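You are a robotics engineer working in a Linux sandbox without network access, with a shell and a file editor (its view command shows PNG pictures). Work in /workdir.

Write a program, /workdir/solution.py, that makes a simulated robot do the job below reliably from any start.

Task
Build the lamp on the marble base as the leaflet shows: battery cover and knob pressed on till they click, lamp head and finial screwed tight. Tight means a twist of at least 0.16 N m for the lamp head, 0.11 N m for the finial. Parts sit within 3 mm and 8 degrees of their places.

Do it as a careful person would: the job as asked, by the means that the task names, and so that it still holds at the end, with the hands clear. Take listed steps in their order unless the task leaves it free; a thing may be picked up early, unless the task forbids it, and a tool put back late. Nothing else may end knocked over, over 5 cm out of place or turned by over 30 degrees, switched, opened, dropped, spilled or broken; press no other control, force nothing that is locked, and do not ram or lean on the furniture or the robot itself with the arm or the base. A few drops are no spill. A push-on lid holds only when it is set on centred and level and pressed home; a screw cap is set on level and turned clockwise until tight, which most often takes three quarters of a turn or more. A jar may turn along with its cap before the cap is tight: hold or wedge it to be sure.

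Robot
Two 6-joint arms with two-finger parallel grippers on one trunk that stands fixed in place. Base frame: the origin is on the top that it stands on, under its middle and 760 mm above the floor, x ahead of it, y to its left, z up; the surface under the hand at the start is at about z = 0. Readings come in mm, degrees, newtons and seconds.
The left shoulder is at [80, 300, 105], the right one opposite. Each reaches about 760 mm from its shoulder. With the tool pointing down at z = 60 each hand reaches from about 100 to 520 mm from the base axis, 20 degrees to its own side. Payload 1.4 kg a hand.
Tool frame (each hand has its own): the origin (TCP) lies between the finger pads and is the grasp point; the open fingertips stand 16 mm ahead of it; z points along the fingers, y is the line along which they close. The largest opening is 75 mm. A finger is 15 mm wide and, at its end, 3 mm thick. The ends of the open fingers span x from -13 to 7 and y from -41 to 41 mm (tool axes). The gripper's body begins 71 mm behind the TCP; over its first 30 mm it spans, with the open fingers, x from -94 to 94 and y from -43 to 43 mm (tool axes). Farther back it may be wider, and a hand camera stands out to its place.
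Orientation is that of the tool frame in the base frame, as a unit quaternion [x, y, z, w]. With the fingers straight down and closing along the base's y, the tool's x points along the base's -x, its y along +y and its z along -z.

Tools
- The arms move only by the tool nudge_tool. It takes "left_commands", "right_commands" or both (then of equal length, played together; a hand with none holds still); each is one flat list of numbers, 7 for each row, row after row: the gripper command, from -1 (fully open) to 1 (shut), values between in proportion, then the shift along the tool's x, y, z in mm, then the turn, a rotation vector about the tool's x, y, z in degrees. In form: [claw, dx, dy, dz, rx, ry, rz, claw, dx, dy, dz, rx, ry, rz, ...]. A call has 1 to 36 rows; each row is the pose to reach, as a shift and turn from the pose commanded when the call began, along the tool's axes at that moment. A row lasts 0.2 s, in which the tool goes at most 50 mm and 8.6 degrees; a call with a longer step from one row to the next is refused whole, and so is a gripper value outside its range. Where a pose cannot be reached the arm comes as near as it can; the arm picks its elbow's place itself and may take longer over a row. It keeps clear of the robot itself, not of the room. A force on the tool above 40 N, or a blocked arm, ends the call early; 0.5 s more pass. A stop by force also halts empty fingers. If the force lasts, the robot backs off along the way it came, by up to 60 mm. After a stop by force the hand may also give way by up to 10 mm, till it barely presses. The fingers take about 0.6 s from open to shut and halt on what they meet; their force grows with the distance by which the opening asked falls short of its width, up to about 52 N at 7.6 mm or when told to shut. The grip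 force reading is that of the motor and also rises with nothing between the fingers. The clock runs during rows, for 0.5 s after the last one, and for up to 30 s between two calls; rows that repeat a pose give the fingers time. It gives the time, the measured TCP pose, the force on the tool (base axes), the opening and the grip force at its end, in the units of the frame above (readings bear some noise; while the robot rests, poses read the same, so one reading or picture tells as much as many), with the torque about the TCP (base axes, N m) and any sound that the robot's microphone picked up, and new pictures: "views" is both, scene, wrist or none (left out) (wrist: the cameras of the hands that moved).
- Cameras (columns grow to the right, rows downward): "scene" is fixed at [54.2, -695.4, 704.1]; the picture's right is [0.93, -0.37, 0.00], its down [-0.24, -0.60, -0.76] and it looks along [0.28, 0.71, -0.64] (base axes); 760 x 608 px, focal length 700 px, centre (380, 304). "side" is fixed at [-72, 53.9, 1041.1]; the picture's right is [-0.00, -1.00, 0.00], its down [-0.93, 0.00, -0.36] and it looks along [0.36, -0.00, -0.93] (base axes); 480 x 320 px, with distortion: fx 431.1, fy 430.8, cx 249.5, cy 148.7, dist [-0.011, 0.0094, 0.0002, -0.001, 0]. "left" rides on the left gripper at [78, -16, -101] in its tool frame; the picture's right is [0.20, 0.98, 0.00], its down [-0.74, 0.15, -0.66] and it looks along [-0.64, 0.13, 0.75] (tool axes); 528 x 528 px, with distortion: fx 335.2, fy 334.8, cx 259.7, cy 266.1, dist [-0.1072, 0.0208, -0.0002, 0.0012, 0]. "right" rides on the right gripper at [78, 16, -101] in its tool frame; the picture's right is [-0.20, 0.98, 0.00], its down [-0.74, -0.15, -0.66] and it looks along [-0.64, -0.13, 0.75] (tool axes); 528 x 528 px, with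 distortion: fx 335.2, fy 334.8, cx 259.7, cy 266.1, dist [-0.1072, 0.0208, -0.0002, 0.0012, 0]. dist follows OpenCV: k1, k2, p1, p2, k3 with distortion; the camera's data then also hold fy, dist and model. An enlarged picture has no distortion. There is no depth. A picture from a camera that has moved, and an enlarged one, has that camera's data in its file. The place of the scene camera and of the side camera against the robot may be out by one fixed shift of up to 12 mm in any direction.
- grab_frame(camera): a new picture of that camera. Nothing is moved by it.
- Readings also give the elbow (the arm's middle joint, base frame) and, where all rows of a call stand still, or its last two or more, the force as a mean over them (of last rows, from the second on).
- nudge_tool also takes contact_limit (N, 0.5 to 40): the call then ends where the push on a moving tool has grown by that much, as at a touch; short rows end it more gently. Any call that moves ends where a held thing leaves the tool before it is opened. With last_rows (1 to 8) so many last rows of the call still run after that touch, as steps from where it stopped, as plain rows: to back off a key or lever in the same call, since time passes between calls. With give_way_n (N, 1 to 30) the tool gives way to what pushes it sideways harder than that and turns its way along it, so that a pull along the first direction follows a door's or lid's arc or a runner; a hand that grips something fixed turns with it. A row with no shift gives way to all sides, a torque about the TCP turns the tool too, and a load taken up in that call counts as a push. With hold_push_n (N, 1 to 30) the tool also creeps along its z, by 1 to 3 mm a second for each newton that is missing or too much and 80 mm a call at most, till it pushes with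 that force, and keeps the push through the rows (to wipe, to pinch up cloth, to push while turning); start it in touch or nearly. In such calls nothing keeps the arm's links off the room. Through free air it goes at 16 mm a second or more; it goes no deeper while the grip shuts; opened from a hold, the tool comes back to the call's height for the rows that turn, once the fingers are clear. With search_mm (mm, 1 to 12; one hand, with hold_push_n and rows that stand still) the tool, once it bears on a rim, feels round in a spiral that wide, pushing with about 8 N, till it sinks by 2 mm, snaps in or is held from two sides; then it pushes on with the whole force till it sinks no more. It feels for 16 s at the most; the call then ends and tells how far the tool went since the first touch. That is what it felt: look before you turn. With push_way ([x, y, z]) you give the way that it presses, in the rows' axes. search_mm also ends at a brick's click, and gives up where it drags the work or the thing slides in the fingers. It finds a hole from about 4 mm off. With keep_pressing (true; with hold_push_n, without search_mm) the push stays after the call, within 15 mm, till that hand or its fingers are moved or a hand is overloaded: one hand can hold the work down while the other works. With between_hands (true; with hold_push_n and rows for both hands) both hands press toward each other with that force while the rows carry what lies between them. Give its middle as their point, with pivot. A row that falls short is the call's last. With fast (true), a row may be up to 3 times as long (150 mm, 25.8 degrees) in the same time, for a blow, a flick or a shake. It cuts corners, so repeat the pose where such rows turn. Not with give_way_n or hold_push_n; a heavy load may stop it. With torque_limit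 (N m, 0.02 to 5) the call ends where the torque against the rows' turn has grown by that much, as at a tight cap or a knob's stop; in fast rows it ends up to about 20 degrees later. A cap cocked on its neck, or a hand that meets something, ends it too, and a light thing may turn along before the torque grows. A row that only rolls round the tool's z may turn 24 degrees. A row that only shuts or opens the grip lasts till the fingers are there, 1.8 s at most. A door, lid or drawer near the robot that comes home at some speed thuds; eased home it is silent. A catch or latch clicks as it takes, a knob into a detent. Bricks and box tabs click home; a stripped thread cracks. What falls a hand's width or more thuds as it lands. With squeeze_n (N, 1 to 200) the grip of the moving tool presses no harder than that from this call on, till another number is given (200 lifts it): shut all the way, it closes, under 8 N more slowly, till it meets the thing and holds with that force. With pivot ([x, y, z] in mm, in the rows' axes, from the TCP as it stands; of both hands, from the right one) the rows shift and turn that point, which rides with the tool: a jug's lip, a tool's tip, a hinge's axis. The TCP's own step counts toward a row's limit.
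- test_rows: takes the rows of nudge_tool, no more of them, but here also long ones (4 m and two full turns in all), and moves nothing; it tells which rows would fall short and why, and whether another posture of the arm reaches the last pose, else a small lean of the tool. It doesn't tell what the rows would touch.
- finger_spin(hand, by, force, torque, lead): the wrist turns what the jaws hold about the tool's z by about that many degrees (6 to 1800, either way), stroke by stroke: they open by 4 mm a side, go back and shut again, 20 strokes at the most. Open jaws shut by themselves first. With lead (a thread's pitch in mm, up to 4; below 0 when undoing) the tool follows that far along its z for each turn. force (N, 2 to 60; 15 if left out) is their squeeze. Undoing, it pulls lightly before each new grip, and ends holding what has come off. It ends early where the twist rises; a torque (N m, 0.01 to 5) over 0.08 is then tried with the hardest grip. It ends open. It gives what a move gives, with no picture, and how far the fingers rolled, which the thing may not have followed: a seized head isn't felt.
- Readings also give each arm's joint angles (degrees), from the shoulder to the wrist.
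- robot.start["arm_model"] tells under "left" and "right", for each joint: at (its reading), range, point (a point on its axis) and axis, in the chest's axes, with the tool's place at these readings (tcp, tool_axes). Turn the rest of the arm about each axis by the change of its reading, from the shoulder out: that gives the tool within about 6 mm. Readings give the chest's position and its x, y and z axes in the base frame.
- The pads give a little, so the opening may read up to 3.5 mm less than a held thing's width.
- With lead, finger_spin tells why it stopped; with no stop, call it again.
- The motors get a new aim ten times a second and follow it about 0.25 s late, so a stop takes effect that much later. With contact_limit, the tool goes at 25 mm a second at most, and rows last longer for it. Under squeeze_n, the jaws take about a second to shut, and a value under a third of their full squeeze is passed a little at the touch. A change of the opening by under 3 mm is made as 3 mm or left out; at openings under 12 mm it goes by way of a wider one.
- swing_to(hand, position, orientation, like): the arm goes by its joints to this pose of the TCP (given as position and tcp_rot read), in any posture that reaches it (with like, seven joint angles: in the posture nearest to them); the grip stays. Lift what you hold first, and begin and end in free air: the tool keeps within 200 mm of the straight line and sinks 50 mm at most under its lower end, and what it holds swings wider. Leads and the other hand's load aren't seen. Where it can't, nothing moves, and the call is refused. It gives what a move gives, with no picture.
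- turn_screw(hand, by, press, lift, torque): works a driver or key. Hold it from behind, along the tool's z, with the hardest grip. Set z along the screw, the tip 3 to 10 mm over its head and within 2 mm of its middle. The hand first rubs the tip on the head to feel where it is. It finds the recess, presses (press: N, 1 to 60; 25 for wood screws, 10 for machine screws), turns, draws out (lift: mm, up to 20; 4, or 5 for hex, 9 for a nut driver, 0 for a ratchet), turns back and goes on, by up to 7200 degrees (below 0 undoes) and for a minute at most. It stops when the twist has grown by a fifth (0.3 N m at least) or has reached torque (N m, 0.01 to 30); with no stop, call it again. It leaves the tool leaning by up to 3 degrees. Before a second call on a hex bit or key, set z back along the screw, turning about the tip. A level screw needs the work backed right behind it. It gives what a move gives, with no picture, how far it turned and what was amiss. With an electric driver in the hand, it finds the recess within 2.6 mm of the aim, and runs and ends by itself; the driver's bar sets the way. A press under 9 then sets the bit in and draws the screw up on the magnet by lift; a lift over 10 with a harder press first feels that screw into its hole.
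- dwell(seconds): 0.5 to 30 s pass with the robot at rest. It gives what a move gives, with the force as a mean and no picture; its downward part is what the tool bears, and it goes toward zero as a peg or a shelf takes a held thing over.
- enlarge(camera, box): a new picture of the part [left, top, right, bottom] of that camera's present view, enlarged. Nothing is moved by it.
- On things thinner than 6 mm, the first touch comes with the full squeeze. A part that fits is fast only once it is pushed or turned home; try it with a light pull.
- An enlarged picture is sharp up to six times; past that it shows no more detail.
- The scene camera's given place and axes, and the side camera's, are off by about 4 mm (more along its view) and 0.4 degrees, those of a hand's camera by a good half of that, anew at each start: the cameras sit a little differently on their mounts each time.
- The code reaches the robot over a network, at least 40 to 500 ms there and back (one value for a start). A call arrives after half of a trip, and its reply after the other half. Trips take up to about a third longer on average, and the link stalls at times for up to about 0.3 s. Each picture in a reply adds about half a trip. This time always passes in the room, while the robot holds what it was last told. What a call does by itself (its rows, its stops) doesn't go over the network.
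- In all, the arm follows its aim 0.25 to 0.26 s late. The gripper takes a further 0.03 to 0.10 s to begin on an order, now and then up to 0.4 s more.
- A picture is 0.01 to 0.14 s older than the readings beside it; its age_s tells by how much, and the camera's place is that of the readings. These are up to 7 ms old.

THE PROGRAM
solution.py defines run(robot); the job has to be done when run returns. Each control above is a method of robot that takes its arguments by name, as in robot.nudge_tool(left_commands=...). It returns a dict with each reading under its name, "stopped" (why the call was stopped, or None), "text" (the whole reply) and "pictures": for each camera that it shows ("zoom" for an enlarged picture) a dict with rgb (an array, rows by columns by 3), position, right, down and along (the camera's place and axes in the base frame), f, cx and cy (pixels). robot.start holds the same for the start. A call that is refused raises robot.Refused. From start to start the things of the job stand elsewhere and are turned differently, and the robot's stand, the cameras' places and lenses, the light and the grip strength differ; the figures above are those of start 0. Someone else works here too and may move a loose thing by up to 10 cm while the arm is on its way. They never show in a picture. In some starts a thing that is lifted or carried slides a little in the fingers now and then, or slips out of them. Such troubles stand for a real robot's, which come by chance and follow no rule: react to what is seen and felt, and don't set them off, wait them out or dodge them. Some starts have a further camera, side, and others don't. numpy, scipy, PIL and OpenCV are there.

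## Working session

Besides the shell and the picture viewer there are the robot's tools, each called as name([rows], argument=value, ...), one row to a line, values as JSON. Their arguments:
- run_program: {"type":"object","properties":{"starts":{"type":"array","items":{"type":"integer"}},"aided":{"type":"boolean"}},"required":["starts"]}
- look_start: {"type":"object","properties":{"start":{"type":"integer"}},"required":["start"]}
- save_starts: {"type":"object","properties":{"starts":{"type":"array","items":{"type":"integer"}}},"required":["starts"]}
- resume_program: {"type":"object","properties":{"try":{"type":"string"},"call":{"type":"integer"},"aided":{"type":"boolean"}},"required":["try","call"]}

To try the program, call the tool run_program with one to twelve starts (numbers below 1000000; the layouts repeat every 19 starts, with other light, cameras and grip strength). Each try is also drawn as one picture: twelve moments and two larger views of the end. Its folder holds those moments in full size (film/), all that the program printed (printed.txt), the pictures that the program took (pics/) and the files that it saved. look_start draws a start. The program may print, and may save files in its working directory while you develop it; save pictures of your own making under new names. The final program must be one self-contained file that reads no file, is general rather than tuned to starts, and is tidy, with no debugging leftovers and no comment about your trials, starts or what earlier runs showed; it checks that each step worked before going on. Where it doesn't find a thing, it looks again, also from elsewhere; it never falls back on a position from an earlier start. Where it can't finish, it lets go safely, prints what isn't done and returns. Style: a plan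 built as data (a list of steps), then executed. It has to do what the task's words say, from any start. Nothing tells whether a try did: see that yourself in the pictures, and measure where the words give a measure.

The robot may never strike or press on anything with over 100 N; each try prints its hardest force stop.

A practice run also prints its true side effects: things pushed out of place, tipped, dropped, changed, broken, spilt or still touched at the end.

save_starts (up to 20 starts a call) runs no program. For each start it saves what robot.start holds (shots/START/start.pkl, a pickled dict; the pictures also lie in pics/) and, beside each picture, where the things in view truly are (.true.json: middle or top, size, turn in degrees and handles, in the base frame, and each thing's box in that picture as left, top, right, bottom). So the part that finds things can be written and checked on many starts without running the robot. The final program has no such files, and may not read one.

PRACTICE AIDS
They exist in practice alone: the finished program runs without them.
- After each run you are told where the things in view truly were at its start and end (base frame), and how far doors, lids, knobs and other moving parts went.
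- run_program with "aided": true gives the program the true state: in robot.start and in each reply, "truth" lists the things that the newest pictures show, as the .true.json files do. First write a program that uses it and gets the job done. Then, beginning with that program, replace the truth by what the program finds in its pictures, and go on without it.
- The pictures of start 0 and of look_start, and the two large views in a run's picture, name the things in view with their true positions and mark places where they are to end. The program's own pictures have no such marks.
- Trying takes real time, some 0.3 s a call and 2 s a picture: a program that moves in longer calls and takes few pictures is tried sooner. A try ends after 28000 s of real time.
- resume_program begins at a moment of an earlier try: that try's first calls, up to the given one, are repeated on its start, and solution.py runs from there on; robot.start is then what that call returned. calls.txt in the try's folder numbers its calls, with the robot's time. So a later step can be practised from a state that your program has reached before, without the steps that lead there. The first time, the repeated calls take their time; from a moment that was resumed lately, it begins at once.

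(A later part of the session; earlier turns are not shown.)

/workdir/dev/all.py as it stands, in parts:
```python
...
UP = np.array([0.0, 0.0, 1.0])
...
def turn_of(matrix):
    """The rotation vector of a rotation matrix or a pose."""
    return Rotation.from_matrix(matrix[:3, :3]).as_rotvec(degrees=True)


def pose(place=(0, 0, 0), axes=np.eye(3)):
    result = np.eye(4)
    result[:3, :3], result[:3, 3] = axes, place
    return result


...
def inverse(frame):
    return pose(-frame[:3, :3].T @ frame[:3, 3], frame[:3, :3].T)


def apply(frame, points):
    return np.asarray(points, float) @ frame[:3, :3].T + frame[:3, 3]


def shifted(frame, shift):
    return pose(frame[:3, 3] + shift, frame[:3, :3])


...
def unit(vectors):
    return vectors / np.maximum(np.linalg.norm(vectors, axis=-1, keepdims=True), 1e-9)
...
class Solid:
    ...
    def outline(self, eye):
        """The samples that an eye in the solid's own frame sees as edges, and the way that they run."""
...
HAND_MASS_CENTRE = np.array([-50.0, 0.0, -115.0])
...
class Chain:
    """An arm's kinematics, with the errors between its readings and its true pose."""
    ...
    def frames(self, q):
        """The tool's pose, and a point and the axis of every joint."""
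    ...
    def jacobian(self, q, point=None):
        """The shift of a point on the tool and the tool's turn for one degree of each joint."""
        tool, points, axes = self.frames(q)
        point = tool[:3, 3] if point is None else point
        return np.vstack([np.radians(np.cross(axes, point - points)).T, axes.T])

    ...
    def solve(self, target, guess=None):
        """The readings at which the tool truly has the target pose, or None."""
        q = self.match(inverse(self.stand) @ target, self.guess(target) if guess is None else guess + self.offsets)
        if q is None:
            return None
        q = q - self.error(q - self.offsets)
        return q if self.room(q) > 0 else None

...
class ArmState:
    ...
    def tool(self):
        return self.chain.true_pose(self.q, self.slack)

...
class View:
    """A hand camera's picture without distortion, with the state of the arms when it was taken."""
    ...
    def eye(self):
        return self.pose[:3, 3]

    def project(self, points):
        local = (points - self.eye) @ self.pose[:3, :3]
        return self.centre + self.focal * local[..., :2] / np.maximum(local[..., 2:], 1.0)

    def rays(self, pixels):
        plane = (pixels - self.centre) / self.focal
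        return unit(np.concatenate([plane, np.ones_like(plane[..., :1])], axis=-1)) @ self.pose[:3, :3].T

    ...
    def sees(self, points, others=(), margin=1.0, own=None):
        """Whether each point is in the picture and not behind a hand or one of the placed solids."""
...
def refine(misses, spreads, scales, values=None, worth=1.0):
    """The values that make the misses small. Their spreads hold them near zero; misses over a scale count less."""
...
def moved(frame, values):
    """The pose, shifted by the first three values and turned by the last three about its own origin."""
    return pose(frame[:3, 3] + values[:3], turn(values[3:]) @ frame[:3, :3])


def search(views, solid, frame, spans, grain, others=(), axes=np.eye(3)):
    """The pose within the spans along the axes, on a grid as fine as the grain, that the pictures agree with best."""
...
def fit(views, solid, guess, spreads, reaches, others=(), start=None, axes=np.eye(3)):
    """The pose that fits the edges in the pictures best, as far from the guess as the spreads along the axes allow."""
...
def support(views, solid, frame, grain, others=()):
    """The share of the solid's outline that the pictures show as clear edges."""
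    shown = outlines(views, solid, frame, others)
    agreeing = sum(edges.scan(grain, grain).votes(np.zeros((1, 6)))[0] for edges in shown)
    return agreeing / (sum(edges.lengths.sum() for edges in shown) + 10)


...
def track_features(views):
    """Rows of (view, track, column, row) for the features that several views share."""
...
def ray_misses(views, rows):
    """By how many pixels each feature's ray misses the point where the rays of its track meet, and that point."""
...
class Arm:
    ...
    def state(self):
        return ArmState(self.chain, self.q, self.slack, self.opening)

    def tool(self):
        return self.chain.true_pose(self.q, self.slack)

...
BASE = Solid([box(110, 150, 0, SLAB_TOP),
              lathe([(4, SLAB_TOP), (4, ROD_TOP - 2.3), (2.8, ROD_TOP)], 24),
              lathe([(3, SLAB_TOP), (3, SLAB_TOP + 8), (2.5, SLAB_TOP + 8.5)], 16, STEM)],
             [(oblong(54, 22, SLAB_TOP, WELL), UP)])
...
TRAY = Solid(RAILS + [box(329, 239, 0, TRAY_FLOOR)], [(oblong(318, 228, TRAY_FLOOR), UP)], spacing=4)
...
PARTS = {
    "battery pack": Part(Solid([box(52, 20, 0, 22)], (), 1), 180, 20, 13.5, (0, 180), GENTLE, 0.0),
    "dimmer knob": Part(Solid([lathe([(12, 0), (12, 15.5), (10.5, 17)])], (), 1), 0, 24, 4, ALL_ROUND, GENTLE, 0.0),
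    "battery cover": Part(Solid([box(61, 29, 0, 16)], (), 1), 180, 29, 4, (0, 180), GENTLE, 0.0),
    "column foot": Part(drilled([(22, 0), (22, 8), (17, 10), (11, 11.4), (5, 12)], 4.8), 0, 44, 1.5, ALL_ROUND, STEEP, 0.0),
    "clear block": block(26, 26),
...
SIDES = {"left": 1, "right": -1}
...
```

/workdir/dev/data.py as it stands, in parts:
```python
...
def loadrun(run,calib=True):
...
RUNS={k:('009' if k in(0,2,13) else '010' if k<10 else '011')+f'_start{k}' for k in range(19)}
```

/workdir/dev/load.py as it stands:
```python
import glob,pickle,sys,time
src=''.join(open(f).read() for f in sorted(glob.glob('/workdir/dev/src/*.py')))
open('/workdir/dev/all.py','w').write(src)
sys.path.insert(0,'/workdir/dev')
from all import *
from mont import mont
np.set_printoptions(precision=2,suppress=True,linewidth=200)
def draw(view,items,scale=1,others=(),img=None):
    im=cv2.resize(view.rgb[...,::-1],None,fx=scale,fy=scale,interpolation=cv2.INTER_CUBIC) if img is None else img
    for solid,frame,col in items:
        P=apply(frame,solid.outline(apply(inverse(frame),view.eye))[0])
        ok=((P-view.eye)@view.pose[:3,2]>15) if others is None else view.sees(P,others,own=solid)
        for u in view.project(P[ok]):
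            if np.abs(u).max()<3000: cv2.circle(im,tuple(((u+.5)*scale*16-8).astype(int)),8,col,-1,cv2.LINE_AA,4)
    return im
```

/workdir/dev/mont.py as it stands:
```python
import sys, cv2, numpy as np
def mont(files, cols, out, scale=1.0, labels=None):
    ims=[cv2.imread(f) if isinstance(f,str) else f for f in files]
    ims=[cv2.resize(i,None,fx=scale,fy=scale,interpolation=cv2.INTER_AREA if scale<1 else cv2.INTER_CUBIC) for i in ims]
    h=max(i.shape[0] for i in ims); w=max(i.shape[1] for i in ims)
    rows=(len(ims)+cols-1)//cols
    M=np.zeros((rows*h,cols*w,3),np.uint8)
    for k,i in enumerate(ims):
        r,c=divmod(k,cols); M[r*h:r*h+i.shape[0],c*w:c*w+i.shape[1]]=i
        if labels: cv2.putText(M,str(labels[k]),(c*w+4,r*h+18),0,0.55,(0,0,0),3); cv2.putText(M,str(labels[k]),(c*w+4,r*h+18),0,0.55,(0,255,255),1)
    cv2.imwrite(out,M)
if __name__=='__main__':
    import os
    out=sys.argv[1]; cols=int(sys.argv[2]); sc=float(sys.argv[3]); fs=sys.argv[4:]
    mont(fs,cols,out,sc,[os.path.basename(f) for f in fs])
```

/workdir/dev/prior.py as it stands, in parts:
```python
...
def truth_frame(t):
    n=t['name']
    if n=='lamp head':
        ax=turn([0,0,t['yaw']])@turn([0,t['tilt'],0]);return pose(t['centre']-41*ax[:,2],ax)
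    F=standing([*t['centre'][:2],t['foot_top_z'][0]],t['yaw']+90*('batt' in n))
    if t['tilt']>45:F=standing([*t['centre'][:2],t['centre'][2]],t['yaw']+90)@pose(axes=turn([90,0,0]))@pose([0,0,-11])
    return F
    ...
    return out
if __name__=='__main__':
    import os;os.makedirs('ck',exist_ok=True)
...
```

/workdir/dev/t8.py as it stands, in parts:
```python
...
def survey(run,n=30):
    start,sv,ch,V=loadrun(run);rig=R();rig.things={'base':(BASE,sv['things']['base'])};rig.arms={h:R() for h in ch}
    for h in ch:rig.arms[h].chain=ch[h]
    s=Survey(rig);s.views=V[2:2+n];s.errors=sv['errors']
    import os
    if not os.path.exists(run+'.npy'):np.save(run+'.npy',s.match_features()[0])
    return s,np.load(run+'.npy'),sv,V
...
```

```bash
cd /workdir/runs/012_start6 && cat > /workdir/dev/sq.sh <<'EOF'
#!/bin/bash
# squeeze numbers in a log
sed -E 's/ +/ /g; s/\[ /[/g; s/ \]/]/g; s/np.float64//g'
EOF
chmod +x /workdir/dev/sq.sh; grep -v "follow short" log.txt | head -90 | /workdir/dev/sq.sh | cut -c1-170; python3 /workdir/dev/mont.py /workdir/dev/m.png 4 .7 v*.jpg
```

```text
 picture 0 left
 picture 1 right
STEP battery pack
 hold left tilt 15 worth -5.63615674602631 -11.426030925591215 yaw 0
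 send right 4 163.5 [275.49 -256.49 279.27] lag [0.11 0.26 0.12 -0.18 0.29 0.] F [-0.1, 0.6, -0.1] 74.9 
 send left 20 168.5 [273.53 305.88 74.8] lag [0.09 0.56 0.82 -0.46 0.86 1.05] F [2.0, -0.7, 0.2] 36.0 
 picture 2 left
 locate battery pack [1.07 -2.16 -0.02] [-0. 0. 0.32] support 0.42
 send left 6 170.7 [274.12 302.17 40.53] lag [0.31 0.72 0.77 -0.77 0.18 0.53] F [0.3, 1.4, 1.4] 36.0 
 picture 3 left
 locate battery pack [-0.31 0.51 -0.54] [0. 0. 0.25] support 0.57
 settle miss [-1.54 1.32 -5.44 0.22 0.47 -0.01]
 send left 4 172.5 [272.22 303.74 33.22] lag [0.02 0.44 -0.37 0.45 -0.15 0.1] F [-1.1, 0.6, 0.1] 36.0 
 tap [0. 1.06 0.39 -0.44 0.47 0.] gone [-0.02 1.26 0.76 -0.89 0.62 -0.1]
 settle miss [0.52 -0.33 1.85 -0.29 -0.64 0.02]
 send left 4 173.9 [273.32 302.85 35.06] lag [0.18 -0.02 0.05 0.05 0.2 0.11] F [0.0, -0.2, -0.2] 36.0 
 tap [0. -0.52 0. 0. -0.42 0.] gone [-0.18 -0.5 -0.05 -0.05 -0.62 -0.11]
 settle miss [-0.66 0.6 0.02 0. -0.04 0.]
 send left 3 175.2 [273.25 302.82 34.98] lag [-0.11 -0.01 -0.01 0. 0.01 -0.1] F [-0.2, -0.1, 0.0] 21.1 
 gripped battery pack 21.1 0.1
 send left 7 177.2 [270.32 302.68 73.] lag [-0.11 -1.15 -1.01 0.54 0.16 -0.04] F [0.1, -0.4, -2.3] 19.2 
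 picture 4 left
 inspect battery pack [-2.67 0.57 4.4] [-0.72 0.22 0.27] held y 0.88 support 0.71
 send left 30 185.8 [385.4 -15.2 289.65] lag [0.45 22.38 8.99 -1.06 -0.4 -0.41] F [-0.8, -0.3, -0.5] 19.2 
 send left 9 188.3 [390.06 -25.25 79.18] lag [0.07 1.34 0.31 -0.28 -0.2 -0.41] F [-0.4, 0.4, -0.2] 19.2 
 send right 17 194.5 [425.79 -150.7 157.34] lag [0.38 1.67 -1. -1.22 -1.73 -2.3] F [-3.2, -1.3, -2.5] 74.9 [('right hand out of reach, approached as far as the arm can', 
 picture 5 left
 picture 6 right
 anchor [2.2 -3.56 0.62] support 0.57
 anchor [-2.64 -4.16 0.68] support 0.17
 measure [-2.59 -1.64 3.79] [0.84 -1.12 0.08] support [0.32 0.71] off [-3.88 -4.27 30.92]
 settle miss [3.36 4.69 -14.92 -0.04 1.47 0.46]
 send left 4 196.8 [395.5 -19.2 66.2] lag [-0.01 1.06 -0.23 0.2 0.72 0.19] F [-2.3, 2.6, -0.3] 19.2 
 tap [-0.75 1.83 0. -0.2 0.81 -0.31] gone [-1.08 1.55 0.23 -0.4 0.89 -0.5]
 settle miss [-1.76 -2.18 -1.88 -1.54 0.87 0.09]
 send left 4 198.2 [394.3 -21.1 65.87] lag [-0.05 0.16 0.01 -0.02 -0.69 0.76] F [-3.3, 2.4, -1.8] 19.2 
 tap [0. 0.21 0. 0. -0.86 1.09] gone [0.05 0.05 -0.01 0.02 -0.92 1.1]
 settle miss [-0.34 -0.01 -1.52 -0.93 0.43 -0.67]
 send left 4 199.7 [394.37 -21.24 65.42] lag [-0. 0.07 0.11 -0.07 -0.1 0.08] F [-0.4, 0.1, -0.1] 19.2 
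 tap [0. 0.19 0. 0. 0. 0.18] gone [0. 0.12 -0.11 0.07 0.1 0.1]
 settle miss [-0.38 0.1 -1.07 -0.96 0.37 -0.77]
 send left 4 201.1 [394.02 -21.46 65.52] lag [0.04 0.13 0.01 0.01 0.05 -0.01] F [0.7, -1.0, 1.1] 19.2 
 tap [0. 0.12 0. 0. -0.23 -0.51] gone [-0.04 -0.01 -0.01 -0.01 -0.29 -0.5]
 settle miss [0.03 0.39 -1.16 -0.89 0.26 -0.45]
 send left 4 202.6 [393.76 -21.08 65.15] lag [0. 0.13 -0.09 0.01 -0. -0.05] F [-1.0, 0.1, -0.9] 19.2 
 tap [0. 0.13 0. 0. 0. -0.25] gone [-0. -0.01 0.09 -0.01 0. -0.2]
 settle miss [0.32 -0.03 -0.79 -0.99 0.2 -0.26]
 picture 7 left
 picture 8 right
 anchor [1.77 -3.8 0.35] support 0.62
 anchor [-1.49 0.41 -0.03] support 0.25
 measure [0.31 -0.91 -4.51] [0.3 1.08 0.01] support [0.26 0.59] off [-0.11 -0.87 12.27]
 settle miss [0.01 0.87 3.73 -1.29 -0.87 -0.26]
 send left 4 204.7 [392.5 -19.19 65.52] lag [0. -0.45 0.07 -0.3 -0. -0.42] F [0.1, 0.4, 0.4] 19.2 
 tap [0. -0.47 0. 0.15 0. -0.63] gone [-0. -0.02 -0.07 0.45 0. -1.01]
 settle miss [1.46 -1.25 3.39 -1.8 -1.14 0.72]
 send left 4 206.1 [393.22 -19.88 65.37] lag [-0.02 -0.46 0.01 -0.03 -0.09 -0.11] F [0.4, -0.2, -0.2] 19.2 
 tap [0. -0.43 0. -0.26 0. 0.] gone [0.02 0.03 -0.01 -0.23 0.09 0.11]
 settle miss [0.65 -0.47 3.52 -1.65 -0.99 0.71]
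 send left 4 207.6 [393.33 -20.39 65.53] lag [-0.11 -0.43 0.01 0. 0.15 -0.17] F [1.2, -1.7, -0.2] 19.2 
 tap [0. -0.45 0. 0. 0.35 0.53] gone [0.11 -0.01 -0.01 -0. 0.2 0.7]
 settle miss [0.51 0.1 3.36 -1.48 -0.97 0.13]
 send left 4 209.0 [393.21 -20.08 65.62] lag [-0.11 -0.39 -0.04 -0. 0. -0.08] F [-1.2, 1.8, -0.2] 19.2 
 tap [0. -0.42 0. 0. 0. -0.58] gone [0.11 -0.03 0.04 0. -0. -0.5]
 settle miss [0.64 -0.24 3.27 -1.56 -0.97 0.42]
 send left 4 210.5 [393.4 -20.04 65.55] lag [0.01 -0.37 -0.09 0.09 0.05 0.14] F [-1.2, 1.8, -1.6] 19.2 
 tap [0. -0.41 0. 0. 0.15 0.44] gone [-0.01 -0.04 0.09 -0.09 0.1 0.3]
 settle miss [0.4 -0.28 3.33 -1.55 -0.89 0.32]
 send left 4 211.9 [392.71 -19.37 68.07] lag [0. 0.04 -0.22 -0.09 -0. -0.] F [1.4, -1.9, 0.3] 19.2 
 tap [0. -0.42 0. 0. 0. 0.] gone [-0. -0.46 0.22 0.09 0. 0.]
 settle miss [1.02 -0.89 0.81 -1.45 -0.78 0.31]
 send left 4 213.4 [394.35 -20.95 67.05] lag [0.09 -0.09 -0.29 0.57 0. -0.] F [2.8, -1.0, 0.9] 19.2 
 tap [0. -0.11 0. -0.24 0. 0.] gone [-0.09 -0.02 0.29 -0.81 -0. 0.]
 settle miss [-0.85 0.91 1.79 -1.08 -0.4 0.31]
 send left 4 214.8 [392.31 -18.96 66.99] lag [0.03 -0.23 0.01 -0.4 -0.01 -0.] F [1.4, -1.5, 0.6] 19.2 
 tap [0. -0.24 0. 0.28 0. 0.] gone [-0.03 -0. -0.01 0.69 0.01 0.]
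 settle miss [1.47 -1.35 1.89 -1.55 -0.87 0.31]
 send left 4 216.2 [392.34 -18.97 69.84] lag [0.01 0.2 -0.12 -0.27 -0. 0.01] F [-2.0, 2.6, -1.4] 19.2 
 tap [0. -0.24 0. -0.32 0. 0.] gone [-0.01 -0.44 0.12 -0.05 0. -0.01]
 settle miss [1.28 -1.2 -0.98 -1.29 -0.6 0.31]
 send left 4 217.7 [393.59 -20.16 69.81] lag [-0.04 0.1 0. 0.05 0.01 -0.] F [-2.4, 3.0, -1.6] 19.2 
 tap [0. 0.11 0. -0.36 0. 0.] gone [0.04 0.02 -0. -0.41 -0.01 0.]
 settle miss [-0.14 0.17 -4.97 -1.02 -0.31 0.31]
 send left 4 219.1 [393.34 -20.08 60.72] lag [0.02 -0.59 0.01 0. 0.07 0.69] F [2.4, -1.6, 1.5] 19.2 
 tap [0. 0.59 0. 0. 0.18 0.72] gone [-0.02 1.19 -0.01 -0. 0.11 0.8]
 settle miss [0.55 -0.38 4.18 -1.69 -1.08 -0.47]
 send left 4 220.6 [393.79 -20.4 64.74] lag [-0.02 -0.01 0.02 0.02 -0.03 0.1] F [0.6, -0.4, -0.3] 19.2 
 tap [0. -0.52 0. 0. 0. 0.] gone [0.02 -0.51 -0.02 -0.02 0.03 -0.1]
 settle miss [-0.15 0.16 0.12 -1.33 -0.67 -0.48]
 settle miss [-0.15 0.16 -3.88 -1.33 -0.67 -0.48]
```

View /workdir/dev/m.png

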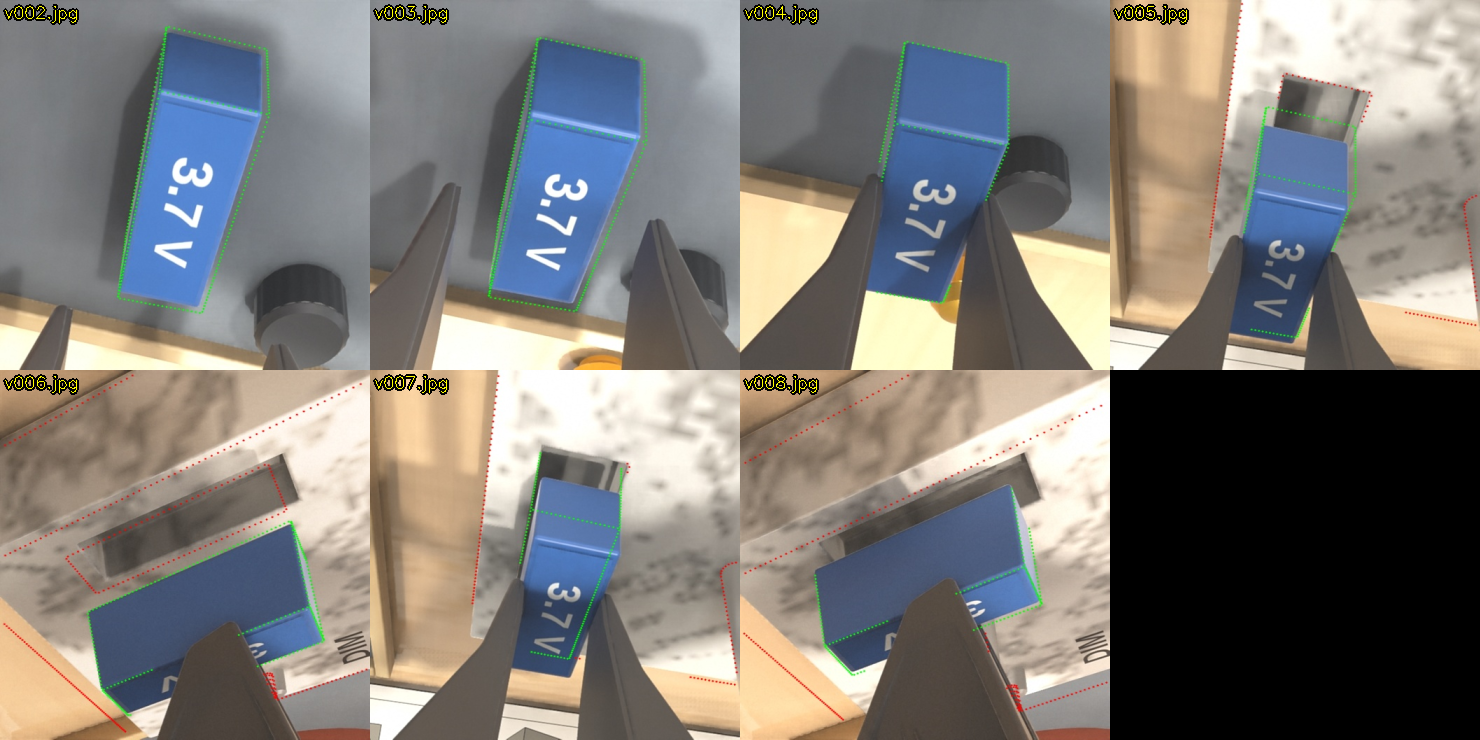

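```bash
cd /workdir/runs/012_start6 && grep -v "follow short" log.txt | tail -n +91 | grep -v -E "^ *(File|raise|Trace|~|\^|self|arm|b\.|log)" | /workdir/dev/sq.sh | cut -c1-250 | tail -12; grep "out of reach" log.txt | cut -c150-420;  cd /workdir/dev; cat > t17.py <<'EOF'
from data import *
import collections
S=collections.defaultdict(set)
for k,r in RUNS.items():
    sv=pickle.load(open(f'../runs/{r}/survey.pkl','rb'))
    for t in sv['truth']:
        if 'size' in t:S[t['name']].add(tuple(t['size']))
for n in S:print(n,S[n] if len(S[n])<6 else len(S[n]))
start,sv,ch,V=loadrun(RUNS[6]);T=sv['things'];print(sv['errors'].reshape(2,-1))
items=[(BASE,T['base'],G),(TRAY,T['left tray'],(0,0,255)),(TRAY,T['right tray'],(0,0,255))]
mont([draw(V[i],items,1.4) for i in(3,15,17,19,21,26)],3,'m.png',1)
EOF
python3 t17.py
```

```text
 send left 4 222.0 [393.49 -20.12 60.18] lag [-0.01 -0.1 -0.04 -0.05 0.01 0.01] F [0.6, 0.6, -1.0] 19.2 
 tap [0. 0.47 0. -0.09 0. 0.] gone [0.01 0.57 0.04 -0.04 -0.01 -0.01]
 settle miss [0.4 -0.36 0.72 -1.72 -1.07 -0.48]
 send left 10 224.8 [391.32 -19.63 107.6] lag [-0.06 -1.22 -0.56 0.34 -0.71 -0.82] F [-0.2, -0.8, -0.6] 19.2 
 lowered [-2.18 0.36 54.77] wanted [0. 0. 57.]
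 send left 3 226.0 [391.23 -19.54 106.93] lag [-0.05 -0.02 -0.12 0.08 0.02 0.1] F [0.2, -0.3, 0.2] 27.1 
<run_path>.Trouble: the left arm does not reach [382. -20. 156.]

roached as far as the arm can', 'row 16 (row 16: the arm would meet the other arm; short by 5.0 mm and 1.0 degrees)')] 
column foot {(44.0, 44.0, 12.0)}
clear block {(52.0, 52.0, 26.0)}
spacer ring {(24.0, 24.0, 10.0)}
amber block {(46.0, 46.0, 24.0)}
green block {(38.0, 38.0, 20.0)}
red bead {(32.0, 32.0, 18.0)}
battery pack {(20.0, 52.0, 22.0)}
diffuser tube {(38.0, 38.0, 42.0)}
lampshade {(150.0, 150.0, 87.0)}
battery cover {(29.0, 61.0, 16.0)}
dimmer knob {(24.0, 24.0, 17.0)}
lamp head {(40.0, 40.0, 82.0)}
finial {(23.0, 23.0, 23.0)}
lamp parts tray {(240.0, 330.0, 11.0)}
marble lamp base {(150.0, 110.0, 170.0)}
kettle {(219.0, 156.0, 196.0)}
water jug {(175.0, 119.0, 210.0)}
poetry book {(125.0, 190.0, 18.0)}
[[-0.63  0.44  0.44  2.25  0.89 -0.51 -1.67 -0.25  0.84 -0.06 -0.23  0.01  0.48  1.36 -0.11  0.17  0.25  0.    0.03  0.04  0.01 -0.02  0.03  0.02]
 [ 0.36  1.15  0.44  0.84 -0.86  3.03 -2.01  3.    0.86 -0.15 -0.28  0.04 -0.47 -1.4   4.   -0.07 -0.07  0.    0.04 -0.07  0.01  0.01 -0.02 -0.01]]
```

View /workdir/dev/m.png

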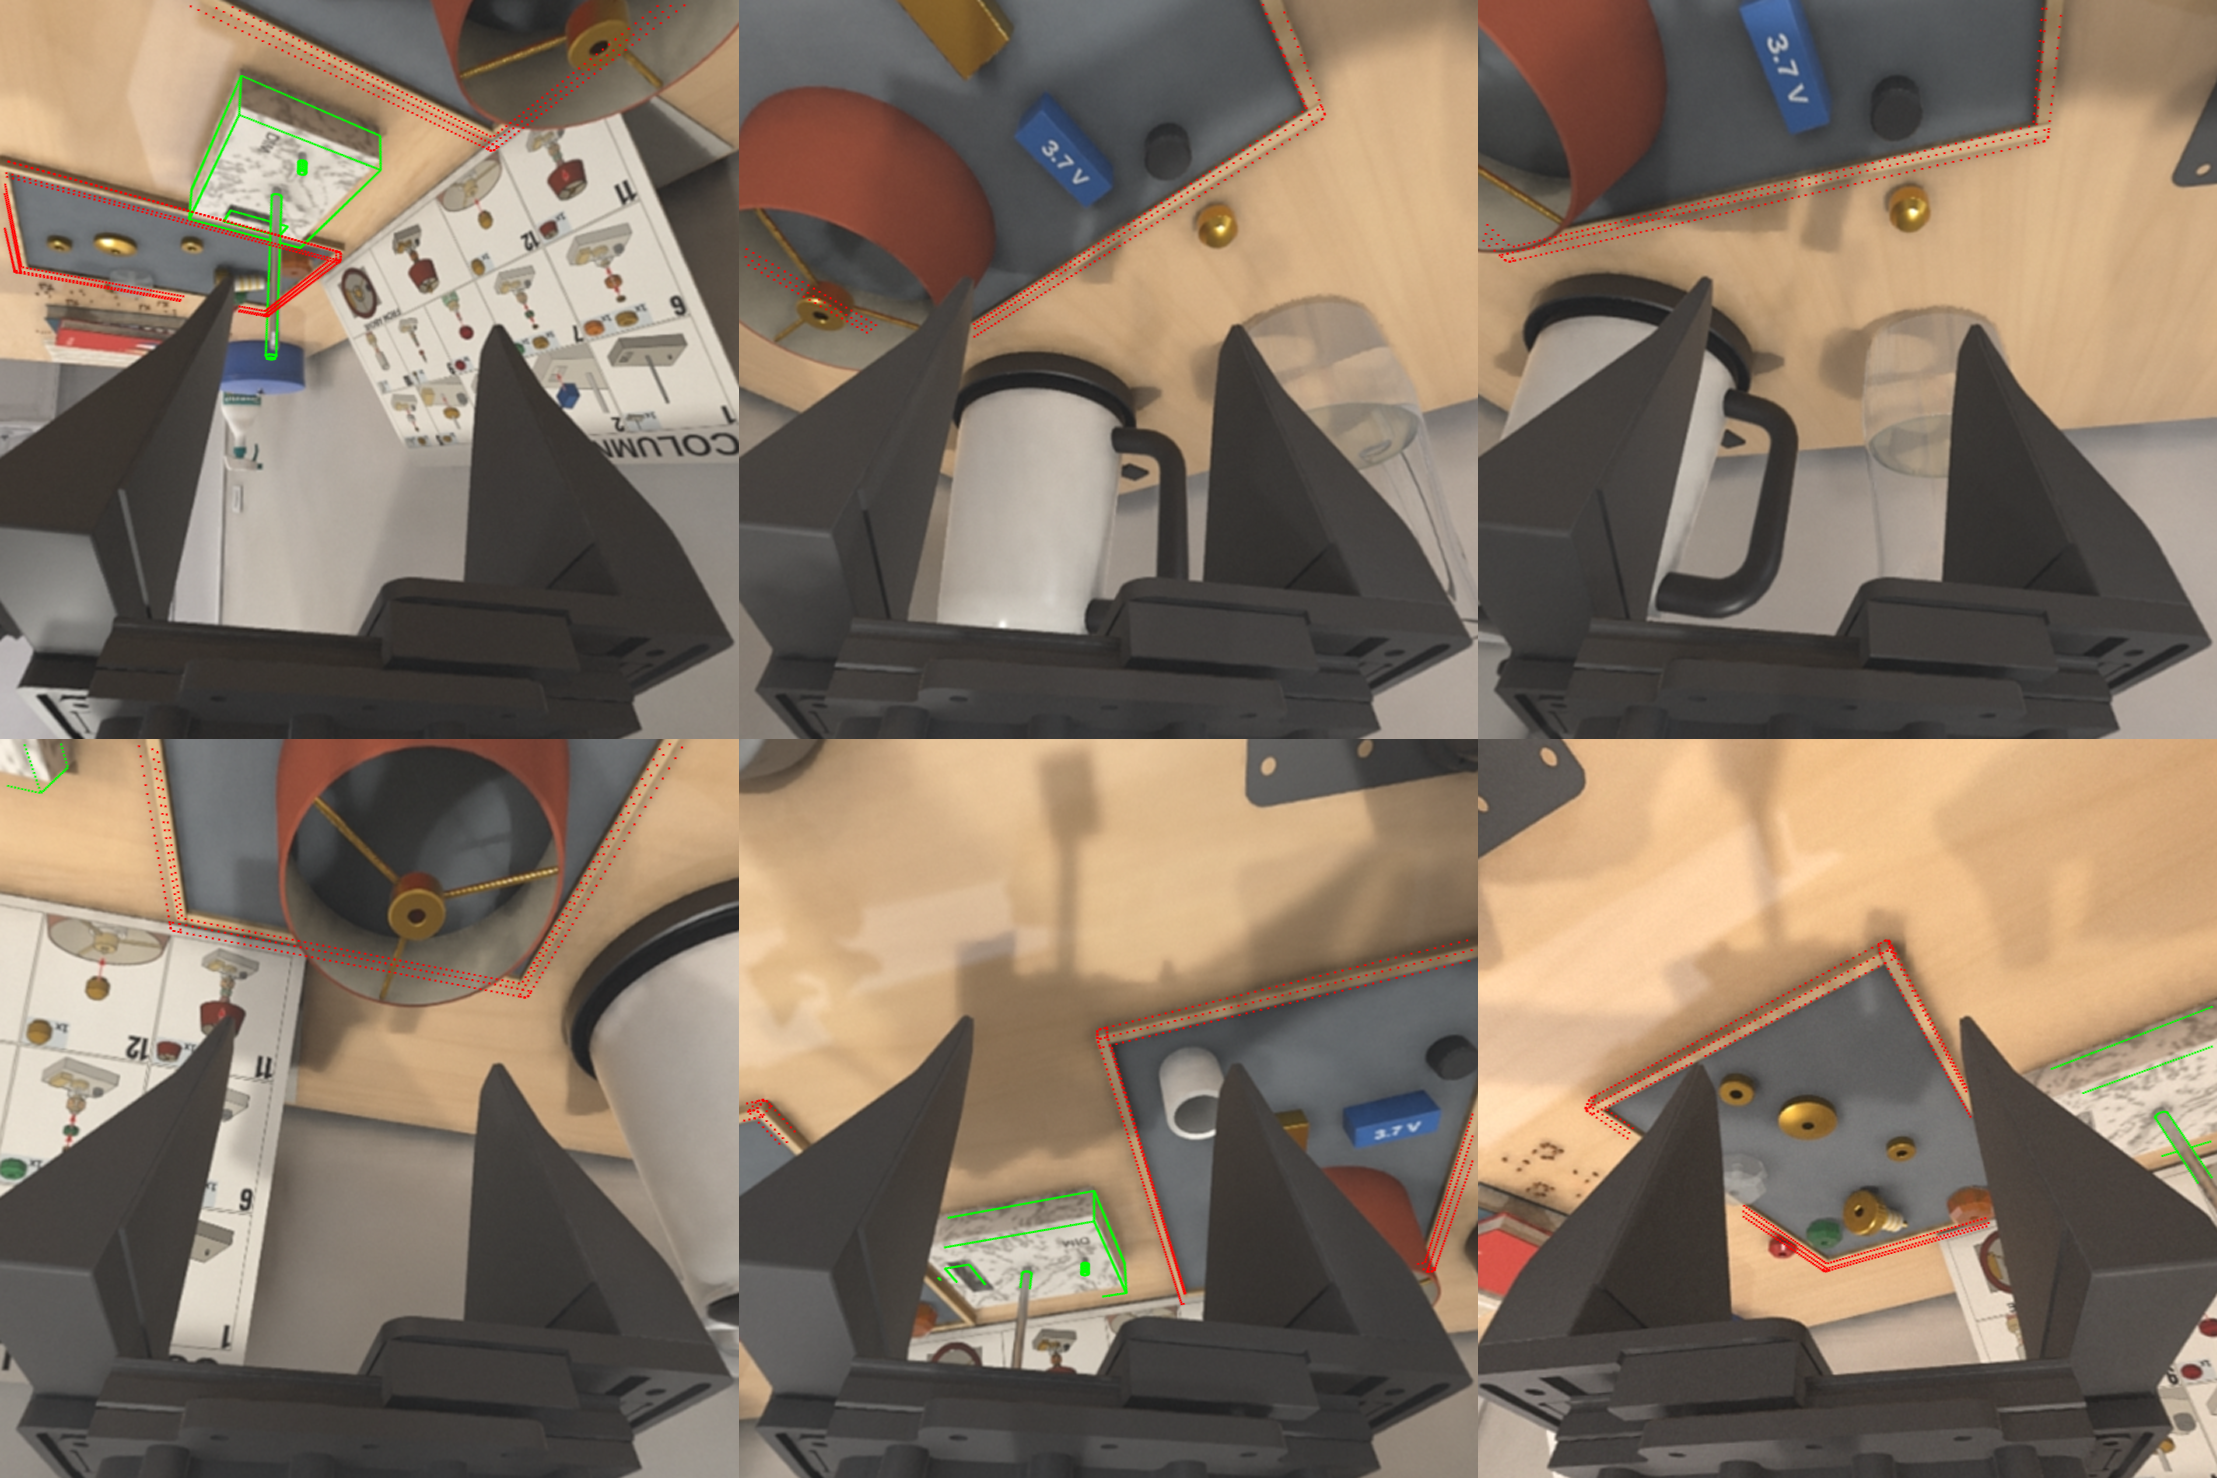

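```bash
cd /workdir/dev && mkdir -p gold && cat > gold1.py <<'EOF'
"""collect SIFT tracks and sightings of parts (known true places) per layout"""
from prior import *
for k in map(int,sys.argv[1:]):
    start,sv,ch,V=loadrun(RUNS[k]);V=V[:32];rings=iter(['first ring','second ring','third ring']);P={};dup=set()
    names=[t['name'] for t in sv['truth']]
    for t in sv['truth']:
        if t['name'] in PARTS and names.count(t['name'])==1:P[t['name']]=truth_frame(t)
        elif t['name']=='spacer ring' and names.count(t['name'])==3:P[next(rings)]=truth_frame(t)
    D=[]
    for n in [n for n in('column foot','diffuser tube','battery cover','first ring','third ring','finial') if n in P]:
        F=P[n];S=PARTS[n].solid;near=[v for v in V[2:] if v.sees(F[None,:3,3],margin=20)[0]]
        if near:D.append((max([search(near,S,shifted(F,[x,y,0]),[6,6,0,0,0,0],2) for x in(-12,0,12) for y in(-12,0,12)],key=lambda F:support(near,S,F,2))-F)[:3,3])
    d=np.median(D,0);oth=[(PARTS[n].solid,shifted(F,d)) for n,F in P.items()]+[(BASE,sv['things']['base'])];obs=[]
    for i,v in enumerate(V[2:]):
        for j,(n,F0) in enumerate(P.items()):
            S=PARTS[n].solid;F=shifted(F0,d);pts=apply(F,S.outline(apply(inverse(F),v.eye))[0]);dist=np.linalg.norm(F[:3,3]-v.eye)
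            if dist>520 or v.sees(pts,oth,4,S).mean()<.75:continue
            ax=v.pose[:3,:3];g=max(1.2,dist/300)
            F1=search([v],S,F,[10,10,0,0,0,0],g,oth,ax)
            try:F1=fit([v],S,F1,[3,3,2,0,0,0],[2*g,1.3*g,g],oth,None,ax)
            except Trouble:continue
            s=support([v],S,F1,g/2,oth)
            if s>.45:obs.append((i,j,*v.project(apply(F1,S.middle)),s))
    rows=track_features(V[2:])
    pickle.dump(dict(rows=rows,obs=np.array(obs),X=np.array([apply(F,PARTS[n].solid.middle) for n,F in P.items()]),names=list(P),d=d,
        views=[dict(side=v.side,q=v.state.q,slack=v.state.slack,on_tool=v.on_tool,pose=v.pose,focal=v.focal,centre=v.centre) for v in V[2:]],
        model={h:start['arm_model'][h] for h in ch},chest=start['chest position']),open(f'gold/{k}.pkl','wb'))
    print(k,d,len(obs),len(rows),flush=True)
EOF
export OMP_NUM_THREADS=1; (timeout 560 python3 gold1.py 1 3 4 5 6 7 8 9 0 2 > g1.txt 2>&1 & timeout 560 python3 gold1.py 10 11 12 14 15 16 17 18 13 > g2.txt 2>&1; wait); cat g1.txt g2.txt
```

```text
1 [-10.  -1.   0.] 74 3077
3 [0. 4. 0.] 80 3548
4 [2. 2. 0.] 77 3484
5 [9. 6. 0.] 79 4318
6 [-14.   6.   0.] 87 3869
7 [-6.  9.  0.] 47 4086
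8 [-3. 12.  0.] 63 4006
9 [-7.  4.  0.] 99 3237
0 [-2. -4.  0.] 95 3804
2 [10. -1.  0.] 78 4244
10 [-14.  -2.   0.] 76 3785
11 [-1.  2.  0.] 93 4201
12 [ 3. -7.  0.] 63 3928
14 [-4.  1.  0.] 82 3482
15 [-2.  7.  0.] 64 3706
16 [ 1. -9.  0.] 79 3899
17 [0. 1. 0.] 97 3907
18 [-9.  0.  0.] 80 3214
13 [2. 0. 0.] 76 3122
```

```bash
cd /workdir/dev && cat > gold2.py <<'EOF'
"""free-view bundle adjustment anchored on the truth -> true camera poses with information matrix"""
from load import *
import types
def mk(d):
    v=types.SimpleNamespace(**d);v.eye=v.pose[:3,3];v.rays=lambda px:View.rays(v,px);v.project=lambda p:View.project(v,p);return v
for k in map(int,sys.argv[1:]):
    D=pickle.load(open(f'gold/{k}.pkl','rb'));V=[mk(d) for d in D['views']];rows=D['rows'];obs=D['obs'];X=D['X'];n=len(V)
    P0=[shifted(v.pose,-D['d']) for v in V]
    def place(x):
        for v,P,y in zip(V,P0,x[:6*n].reshape(-1,6)):v.pose=moved(P,y);v.eye=v.pose[:3,3]
    def res(x):
        place(x);Y=X+x[6*n:].reshape(-1,3)
        return np.r_[ray_misses(V,rows)[0].ravel()*1.0,np.concatenate([V[int(i)].project(Y[int(j)])-u for i,j,*u,s in obs])*.6]
    x=np.zeros(6*n+X.size);sp=np.r_[np.tile([8,8,8,1.5,1.5,1.5],n),np.tile([.3,.3,.15],len(X))]
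    x=refine(res,sp,[4,2,1,.6,.4,.3,.3,.3],x,1.0)
    r=res(x);J=np.array([(res(x+1e-4*e)-r)/1e-4 for e in np.eye(len(x))]).T;res(x)
    w=1/(.3**2+r**2)*(np.abs(r)<1.2);H=J.T@(w[:,None]*J)+np.diag(np.r_[np.zeros(6*n),1/sp[6*n:]**2])
    Hs=H[:6*n,:6*n]-H[:6*n,6*n:]@np.linalg.solve(H[6*n:,6*n:],H[6*n:,:6*n]);sd=np.sqrt(np.diag(np.linalg.inv(Hs+np.diag(1/sp[:6*n]**2)))).reshape(-1,6)
    m=3*len(rows);print(k,'sift',np.median(np.abs(r[:m])).round(3),'parts px',np.percentile(np.abs(r[m:])/.6,[50,80,95]),'sd',np.median(sd,0),flush=True)
    D['true']=[v.pose for v in V];D['H']=Hs;pickle.dump(D,open(f'gold/{k}.pkl','wb'))
EOF
export OMP_NUM_THREADS=1; (timeout 560 python3 gold2.py 1 3 4 5 6 7 8 9 0 2 > g1.txt 2>&1 & timeout 560 python3 gold2.py 10 11 12 14 15 16 17 18 13 > g2.txt 2>&1; wait); cat g1.txt g2.txt | ./sq.sh; python3 -c "
import pickle;D=pickle.load(open('gold/6.pkl','rb'));print(D['model']['left'],D['chest'])"
```

```text
Traceback (most recent call last):
 File "/workdir/dev/gold2.py", line 2, in <module>
 from load import *
 File "/workdir/dev/load.py", line 7, in <module>
 np.set_printoptions(precision=2,suppress=True,linewidth=200)
 ^^
NameError: name 'np' is not defined
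10 sift 0.089 parts px [0.17 0.44 1.4] sd [0.68 0.73 0.75 0.13 0.13 0.08]
11 sift 0.088 parts px [0.17 0.33 0.62] sd [0.58 0.61 0.81 0.09 0.11 0.07]
12 sift 0.081 parts px [0.21 1.66 9.46] sd [0.7 0.86 0.95 0.11 0.13 0.1]
14 sift 0.082 parts px [0.11 0.25 0.58] sd [0.61 0.74 0.77 0.1 0.12 0.08]
15 sift 0.087 parts px [0.32 0.84 2.07] sd [0.64 0.61 0.78 0.09 0.12 0.08]
16 sift 0.085 parts px [0.14 0.33 0.56] sd [0.67 0.77 0.89 0.12 0.13 0.08]
17 sift 0.086 parts px [0.13 0.3 0.48] sd [0.62 0.71 0.79 0.1 0.12 0.08]
18 sift 0.087 parts px [0.14 0.3 0.75] sd [0.63 0.74 0.84 0.1 0.13 0.08]
13 sift 0.086 parts px [0.11 0.27 0.45] sd [0.63 0.65 0.81 0.09 0.12 0.07]
{'at': [0.53, 25.23, 0.0, 76.59, 78.78, 89.23, 0.99], 'range': [[-148.0, 173.0], [-88.0, 118.0], [0.0, 0.0], [2.0, 175.0], [-88.0, 88.0], [2.0, 178.0], [-118.0, 118.0]], 'point': [[60.0, 300.0, -40.9], [80.0, 299.8, 0.0], [80.0, 299.8, 0.0], [192.5, 298.8, 238.8], [444.6, 296.4, 247.4], [483.3, 296.1, 173.0], [443.5, 296.0, 138.1]], 'axis': [[0.0, 0.0, -1.0], [0.0092, 1.0, 0.0], [0.0, 0.0, 0.0], [0.0092, 1.0, 0.0], [0.0092, 1.0, 0.0], [0.9999, -0.0092, -0.0105], [0.0106, 0.0133, 0.9999]], 'slides': [False, False, False, False, False, False, False], 'tcp': [398.1, 293.9, 7.6], 'tool_axes': [[-0.9999, -0.0081, 0.0108], [-0.0083, 0.9999, -0.0132], [-0.0106, -0.0133, -0.9999]]} [-0.1, -0.1, 105.0]
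```

```bash
cd /workdir/dev && sed -i "s|^open('/workdir/dev/all.py','w').write(src)|if open('/workdir/dev/all.py').read()!=src:open('/workdir/dev/all.py','w').write(src)|" load.py && export OMP_NUM_THREADS=1; (python3 gold2.py 1 3 4 5 6 > g1.txt 2>&1 & python3 gold2.py 7 8 9 0 2 > g2.txt 2>&1; wait); cat g1.txt g2.txt | ./sq.sh | cut -c1-45
cat > gold3.py <<'EOF'
from load import *
import scipy.linalg as sl
def design(k):
    """linear model around the fitted offsets: residual (true - model) and named columns"""
    D=pickle.load(open(f'gold/{k}.pkl','rb'));n=len(D['views']);ch={h:Chain(D['model'][h],pose(D['chest'])) for h in SIDES}
    Hm=D['H']+1e-6*np.eye(6*n);C=np.linalg.inv(Hm)+np.diag(np.tile([.1,.1,.1,.02,.02,.02],n)**2);W=np.linalg.inv(np.linalg.cholesky(C))
    off={h:np.zeros(6) for h in SIDES}
    for it in range(3):
        r=np.zeros((n,6));cols={}
        def put(name,i,c):cols.setdefault(name,np.zeros((n,6)))[i]=c
        for i,(v,T) in enumerate(zip(D['views'],D['true'])):
            h=v['side'];c=ch[h];q=v['q'];tool,pts,ax=c.frames(q+off[h]);cam=tool@v['on_tool'];e=cam[:3,3];r[i]=np.r_[(T-cam)[:3,3],turn_of(T@inverse(cam))]
            J=c.jacobian(q+off[h],e);R=tool[:3,:3]
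            hand=apply(tool,HAND_MASS_CENTRE);tq=lambda p:(np.cross(p-pts,-UP)*ax).sum(1)/100
            t=tq(hand)+np.array([1,1,1,0,0,0])*(.5*tq(pts[3])+.5*tq((pts[2]+pts[3])/2))+np.array([1,1,0,0,0,0])*(.8*tq(pts[2]))
            for j in range(6):
                put(('off',h,j),i,J[:,j]);put(('sag',h,j),i,J[:,j]*t[j]);put(('back',h,j),i,-J[:,j]*v['slack'][j]);put(('scale',h,j),i,J[:,j]*(q[j]-[0,20,90,45,90,0][j])/100)
                put(('sign',h,j),i,J[:,j]*np.tanh(t[j]*10))
            for a in range(3):
                put(('mt',h,a),i,np.r_[R[:,a],0,0,0]);put(('mr',h,a),i,np.r_[0,0,0,R[:,a]]);E=np.eye(3)[a]
                put(('st',h,a),i,np.r_[E,0,0,0]);put(('sr',h,a),i,np.r_[np.radians(np.cross(E,e-pts[0])),E])
                put(('gt','b',a),i,np.r_[E,0,0,0]);put(('gr','b',a),i,np.r_[np.radians(np.cross(E,e)),E])
            put(('len',h,0),i,np.r_[unit(pts[2]-pts[1]),0,0,0]);put(('len',h,1),i,np.r_[unit(pts[3]-pts[2]),0,0,0])
        if it<2:
            names=[nm for nm in cols if nm[0] in('off','mt','mr')];x=solve(W,r,cols,names,off)[0]
            for nm,y in zip(names,x):
                if nm[0]=='off':off[nm[1]][nm[2]]+=y
    return W,r,cols,off
SP=dict(off=2,mt=2.5,mr=.3,sag=.3,back=.2,scale=.5,sign=.2,st=5,sr=.3,gt=8,gr=.5,len=2)
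def solve(W,r,cols,names,off,SP=SP):
    A=W@np.array([cols[nm].ravel() for nm in names]).T;b=W@r.ravel();sp=np.array([SP[nm[0]] for nm in names]);x0=np.array([off[nm[1]][nm[2]] if nm[0]=='off' else 0 for nm in names])
    N=A.T@A+np.diag(1/sp**2);x=np.linalg.solve(N,A.T@b-x0/sp**2);chi=((b-A@x)**2).sum()+(((x+x0)/sp)**2).sum()
    return x,chi,chi+np.linalg.slogdet(N*np.outer(sp,sp))[1],np.sqrt(np.diag(np.linalg.inv(N)))
if __name__=='__main__':
    K=[0,1,2,3,4,5,6,8,9,10,11,13,14,16,17,18];DS={k:design(k) for k in K};pickle.dump(DS,open('gold/ds.pkl','wb'))
    base=['off','mt','mr']
    for extra in([],['back'],['back','sag'],['back','sag','gt'],['back','sag','st'],['back','sag','gt','gr'],['back','sag','gt','sr'],['back','sag','gt','scale'],['back','sag','gt','len'],['back','sag','gt','sign'],['back','gt','sign']):
        out=[solve(W,r,cols,[nm for nm in cols if nm[0] in base+extra],off) for W,r,cols,off in DS.values()]
        print(extra,'chi',np.median([o[1] for o in out]).round(),'evid',np.median([o[2] for o in out]).round(),np.round([o[1] for o in out]).astype(int))
EOF
python3 gold3.py | ./sq.sh
```

```text
1 sift 0.087 parts px [0.09 0.26 0.48] sd [0.
3 sift 0.093 parts px [0.16 0.35 0.64] sd [0.
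4 sift 0.087 parts px [0.16 0.33 0.79] sd [0.
5 sift 0.085 parts px [0.18 0.54 1.89] sd [0.
6 sift 0.089 parts px [0.17 0.34 0.66] sd [0.
7 sift 0.093 parts px [0.8 3.2 5.57] sd [1.05
8 sift 0.093 parts px [0.87 3.58 5.9] sd [0.7
9 sift 0.102 parts px [0.17 0.42 1.21] sd [0.
0 sift 0.088 parts px [0.11 0.26 0.58] sd [0.
2 sift 0.089 parts px [0.13 0.29 0.54] sd [0.
[] chi 9863.0 evid 10035.0 [8475 11252 15162 4812 6824 24779 18358 30137 18102 15243 4260 4771 5800 7367 4831 13838]
['back'] chi 6960.0 evid 7187.0 [5808 8334 12724 2859 4609 21806 13596 22488 11441 11100 2066 2588 3977 4294 2694 8112]
['back', 'sag'] chi 5518.0 evid 5780.0 [3982 7055 9852 1859 3890 19767 12199 17763 10062 8884 1558 2011 3477 3280 2215 7244]
['back', 'sag', 'gt'] chi 2976.0 evid 3261.0 [3188 2620 8039 1555 3435 18014 2764 14836 6873 4322 1409 1945 2567 1981 2059 4789]
['back', 'sag', 'st'] chi 1965.0 evid 2277.0 [1723 1022 7533 1339 2884 14787 2532 11575 4526 2401 1092 922 2004 1279 1793 1927]
['back', 'sag', 'gt', 'gr'] chi 1925.0 evid 2242.0 [1338 1175 7264 1315 1579 14366 2526 11144 5643 2096 678 726 2170 1321 1753 2165]
['back', 'sag', 'gt', 'sr'] chi 2518.0 evid 2832.0 [2788 2400 7312 1478 1950 13660 2635 12004 6159 3634 719 1573 2243 1776 1908 4051]
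['back', 'sag', 'gt', 'scale'] chi 2566.0 evid 2881.0 [2641 1714 5481 1382 3088 14210 2490 11957 6182 3138 1223 1520 2344 1601 1826 3901]
['back', 'sag', 'gt', 'len'] chi 2817.0 evid 3111.0 [3073 2560 7452 1457 3091 16640 2372 14134 6007 4296 1296 1821 2313 1926 1954 3710]
['back', 'sag', 'gt', 'sign'] chi 2812.0 evid 3120.0 [3007 2428 7769 1420 3286 16034 2618 13620 6490 3934 1209 1805 2364 1672 1983 4675]
['back', 'gt', 'sign'] chi 3398.0 evid 3692.0 [3909 2865 8080 1761 3473 18462 3324 17251 7170 4993 1383 2244 2498 2053 2129 5309]
```

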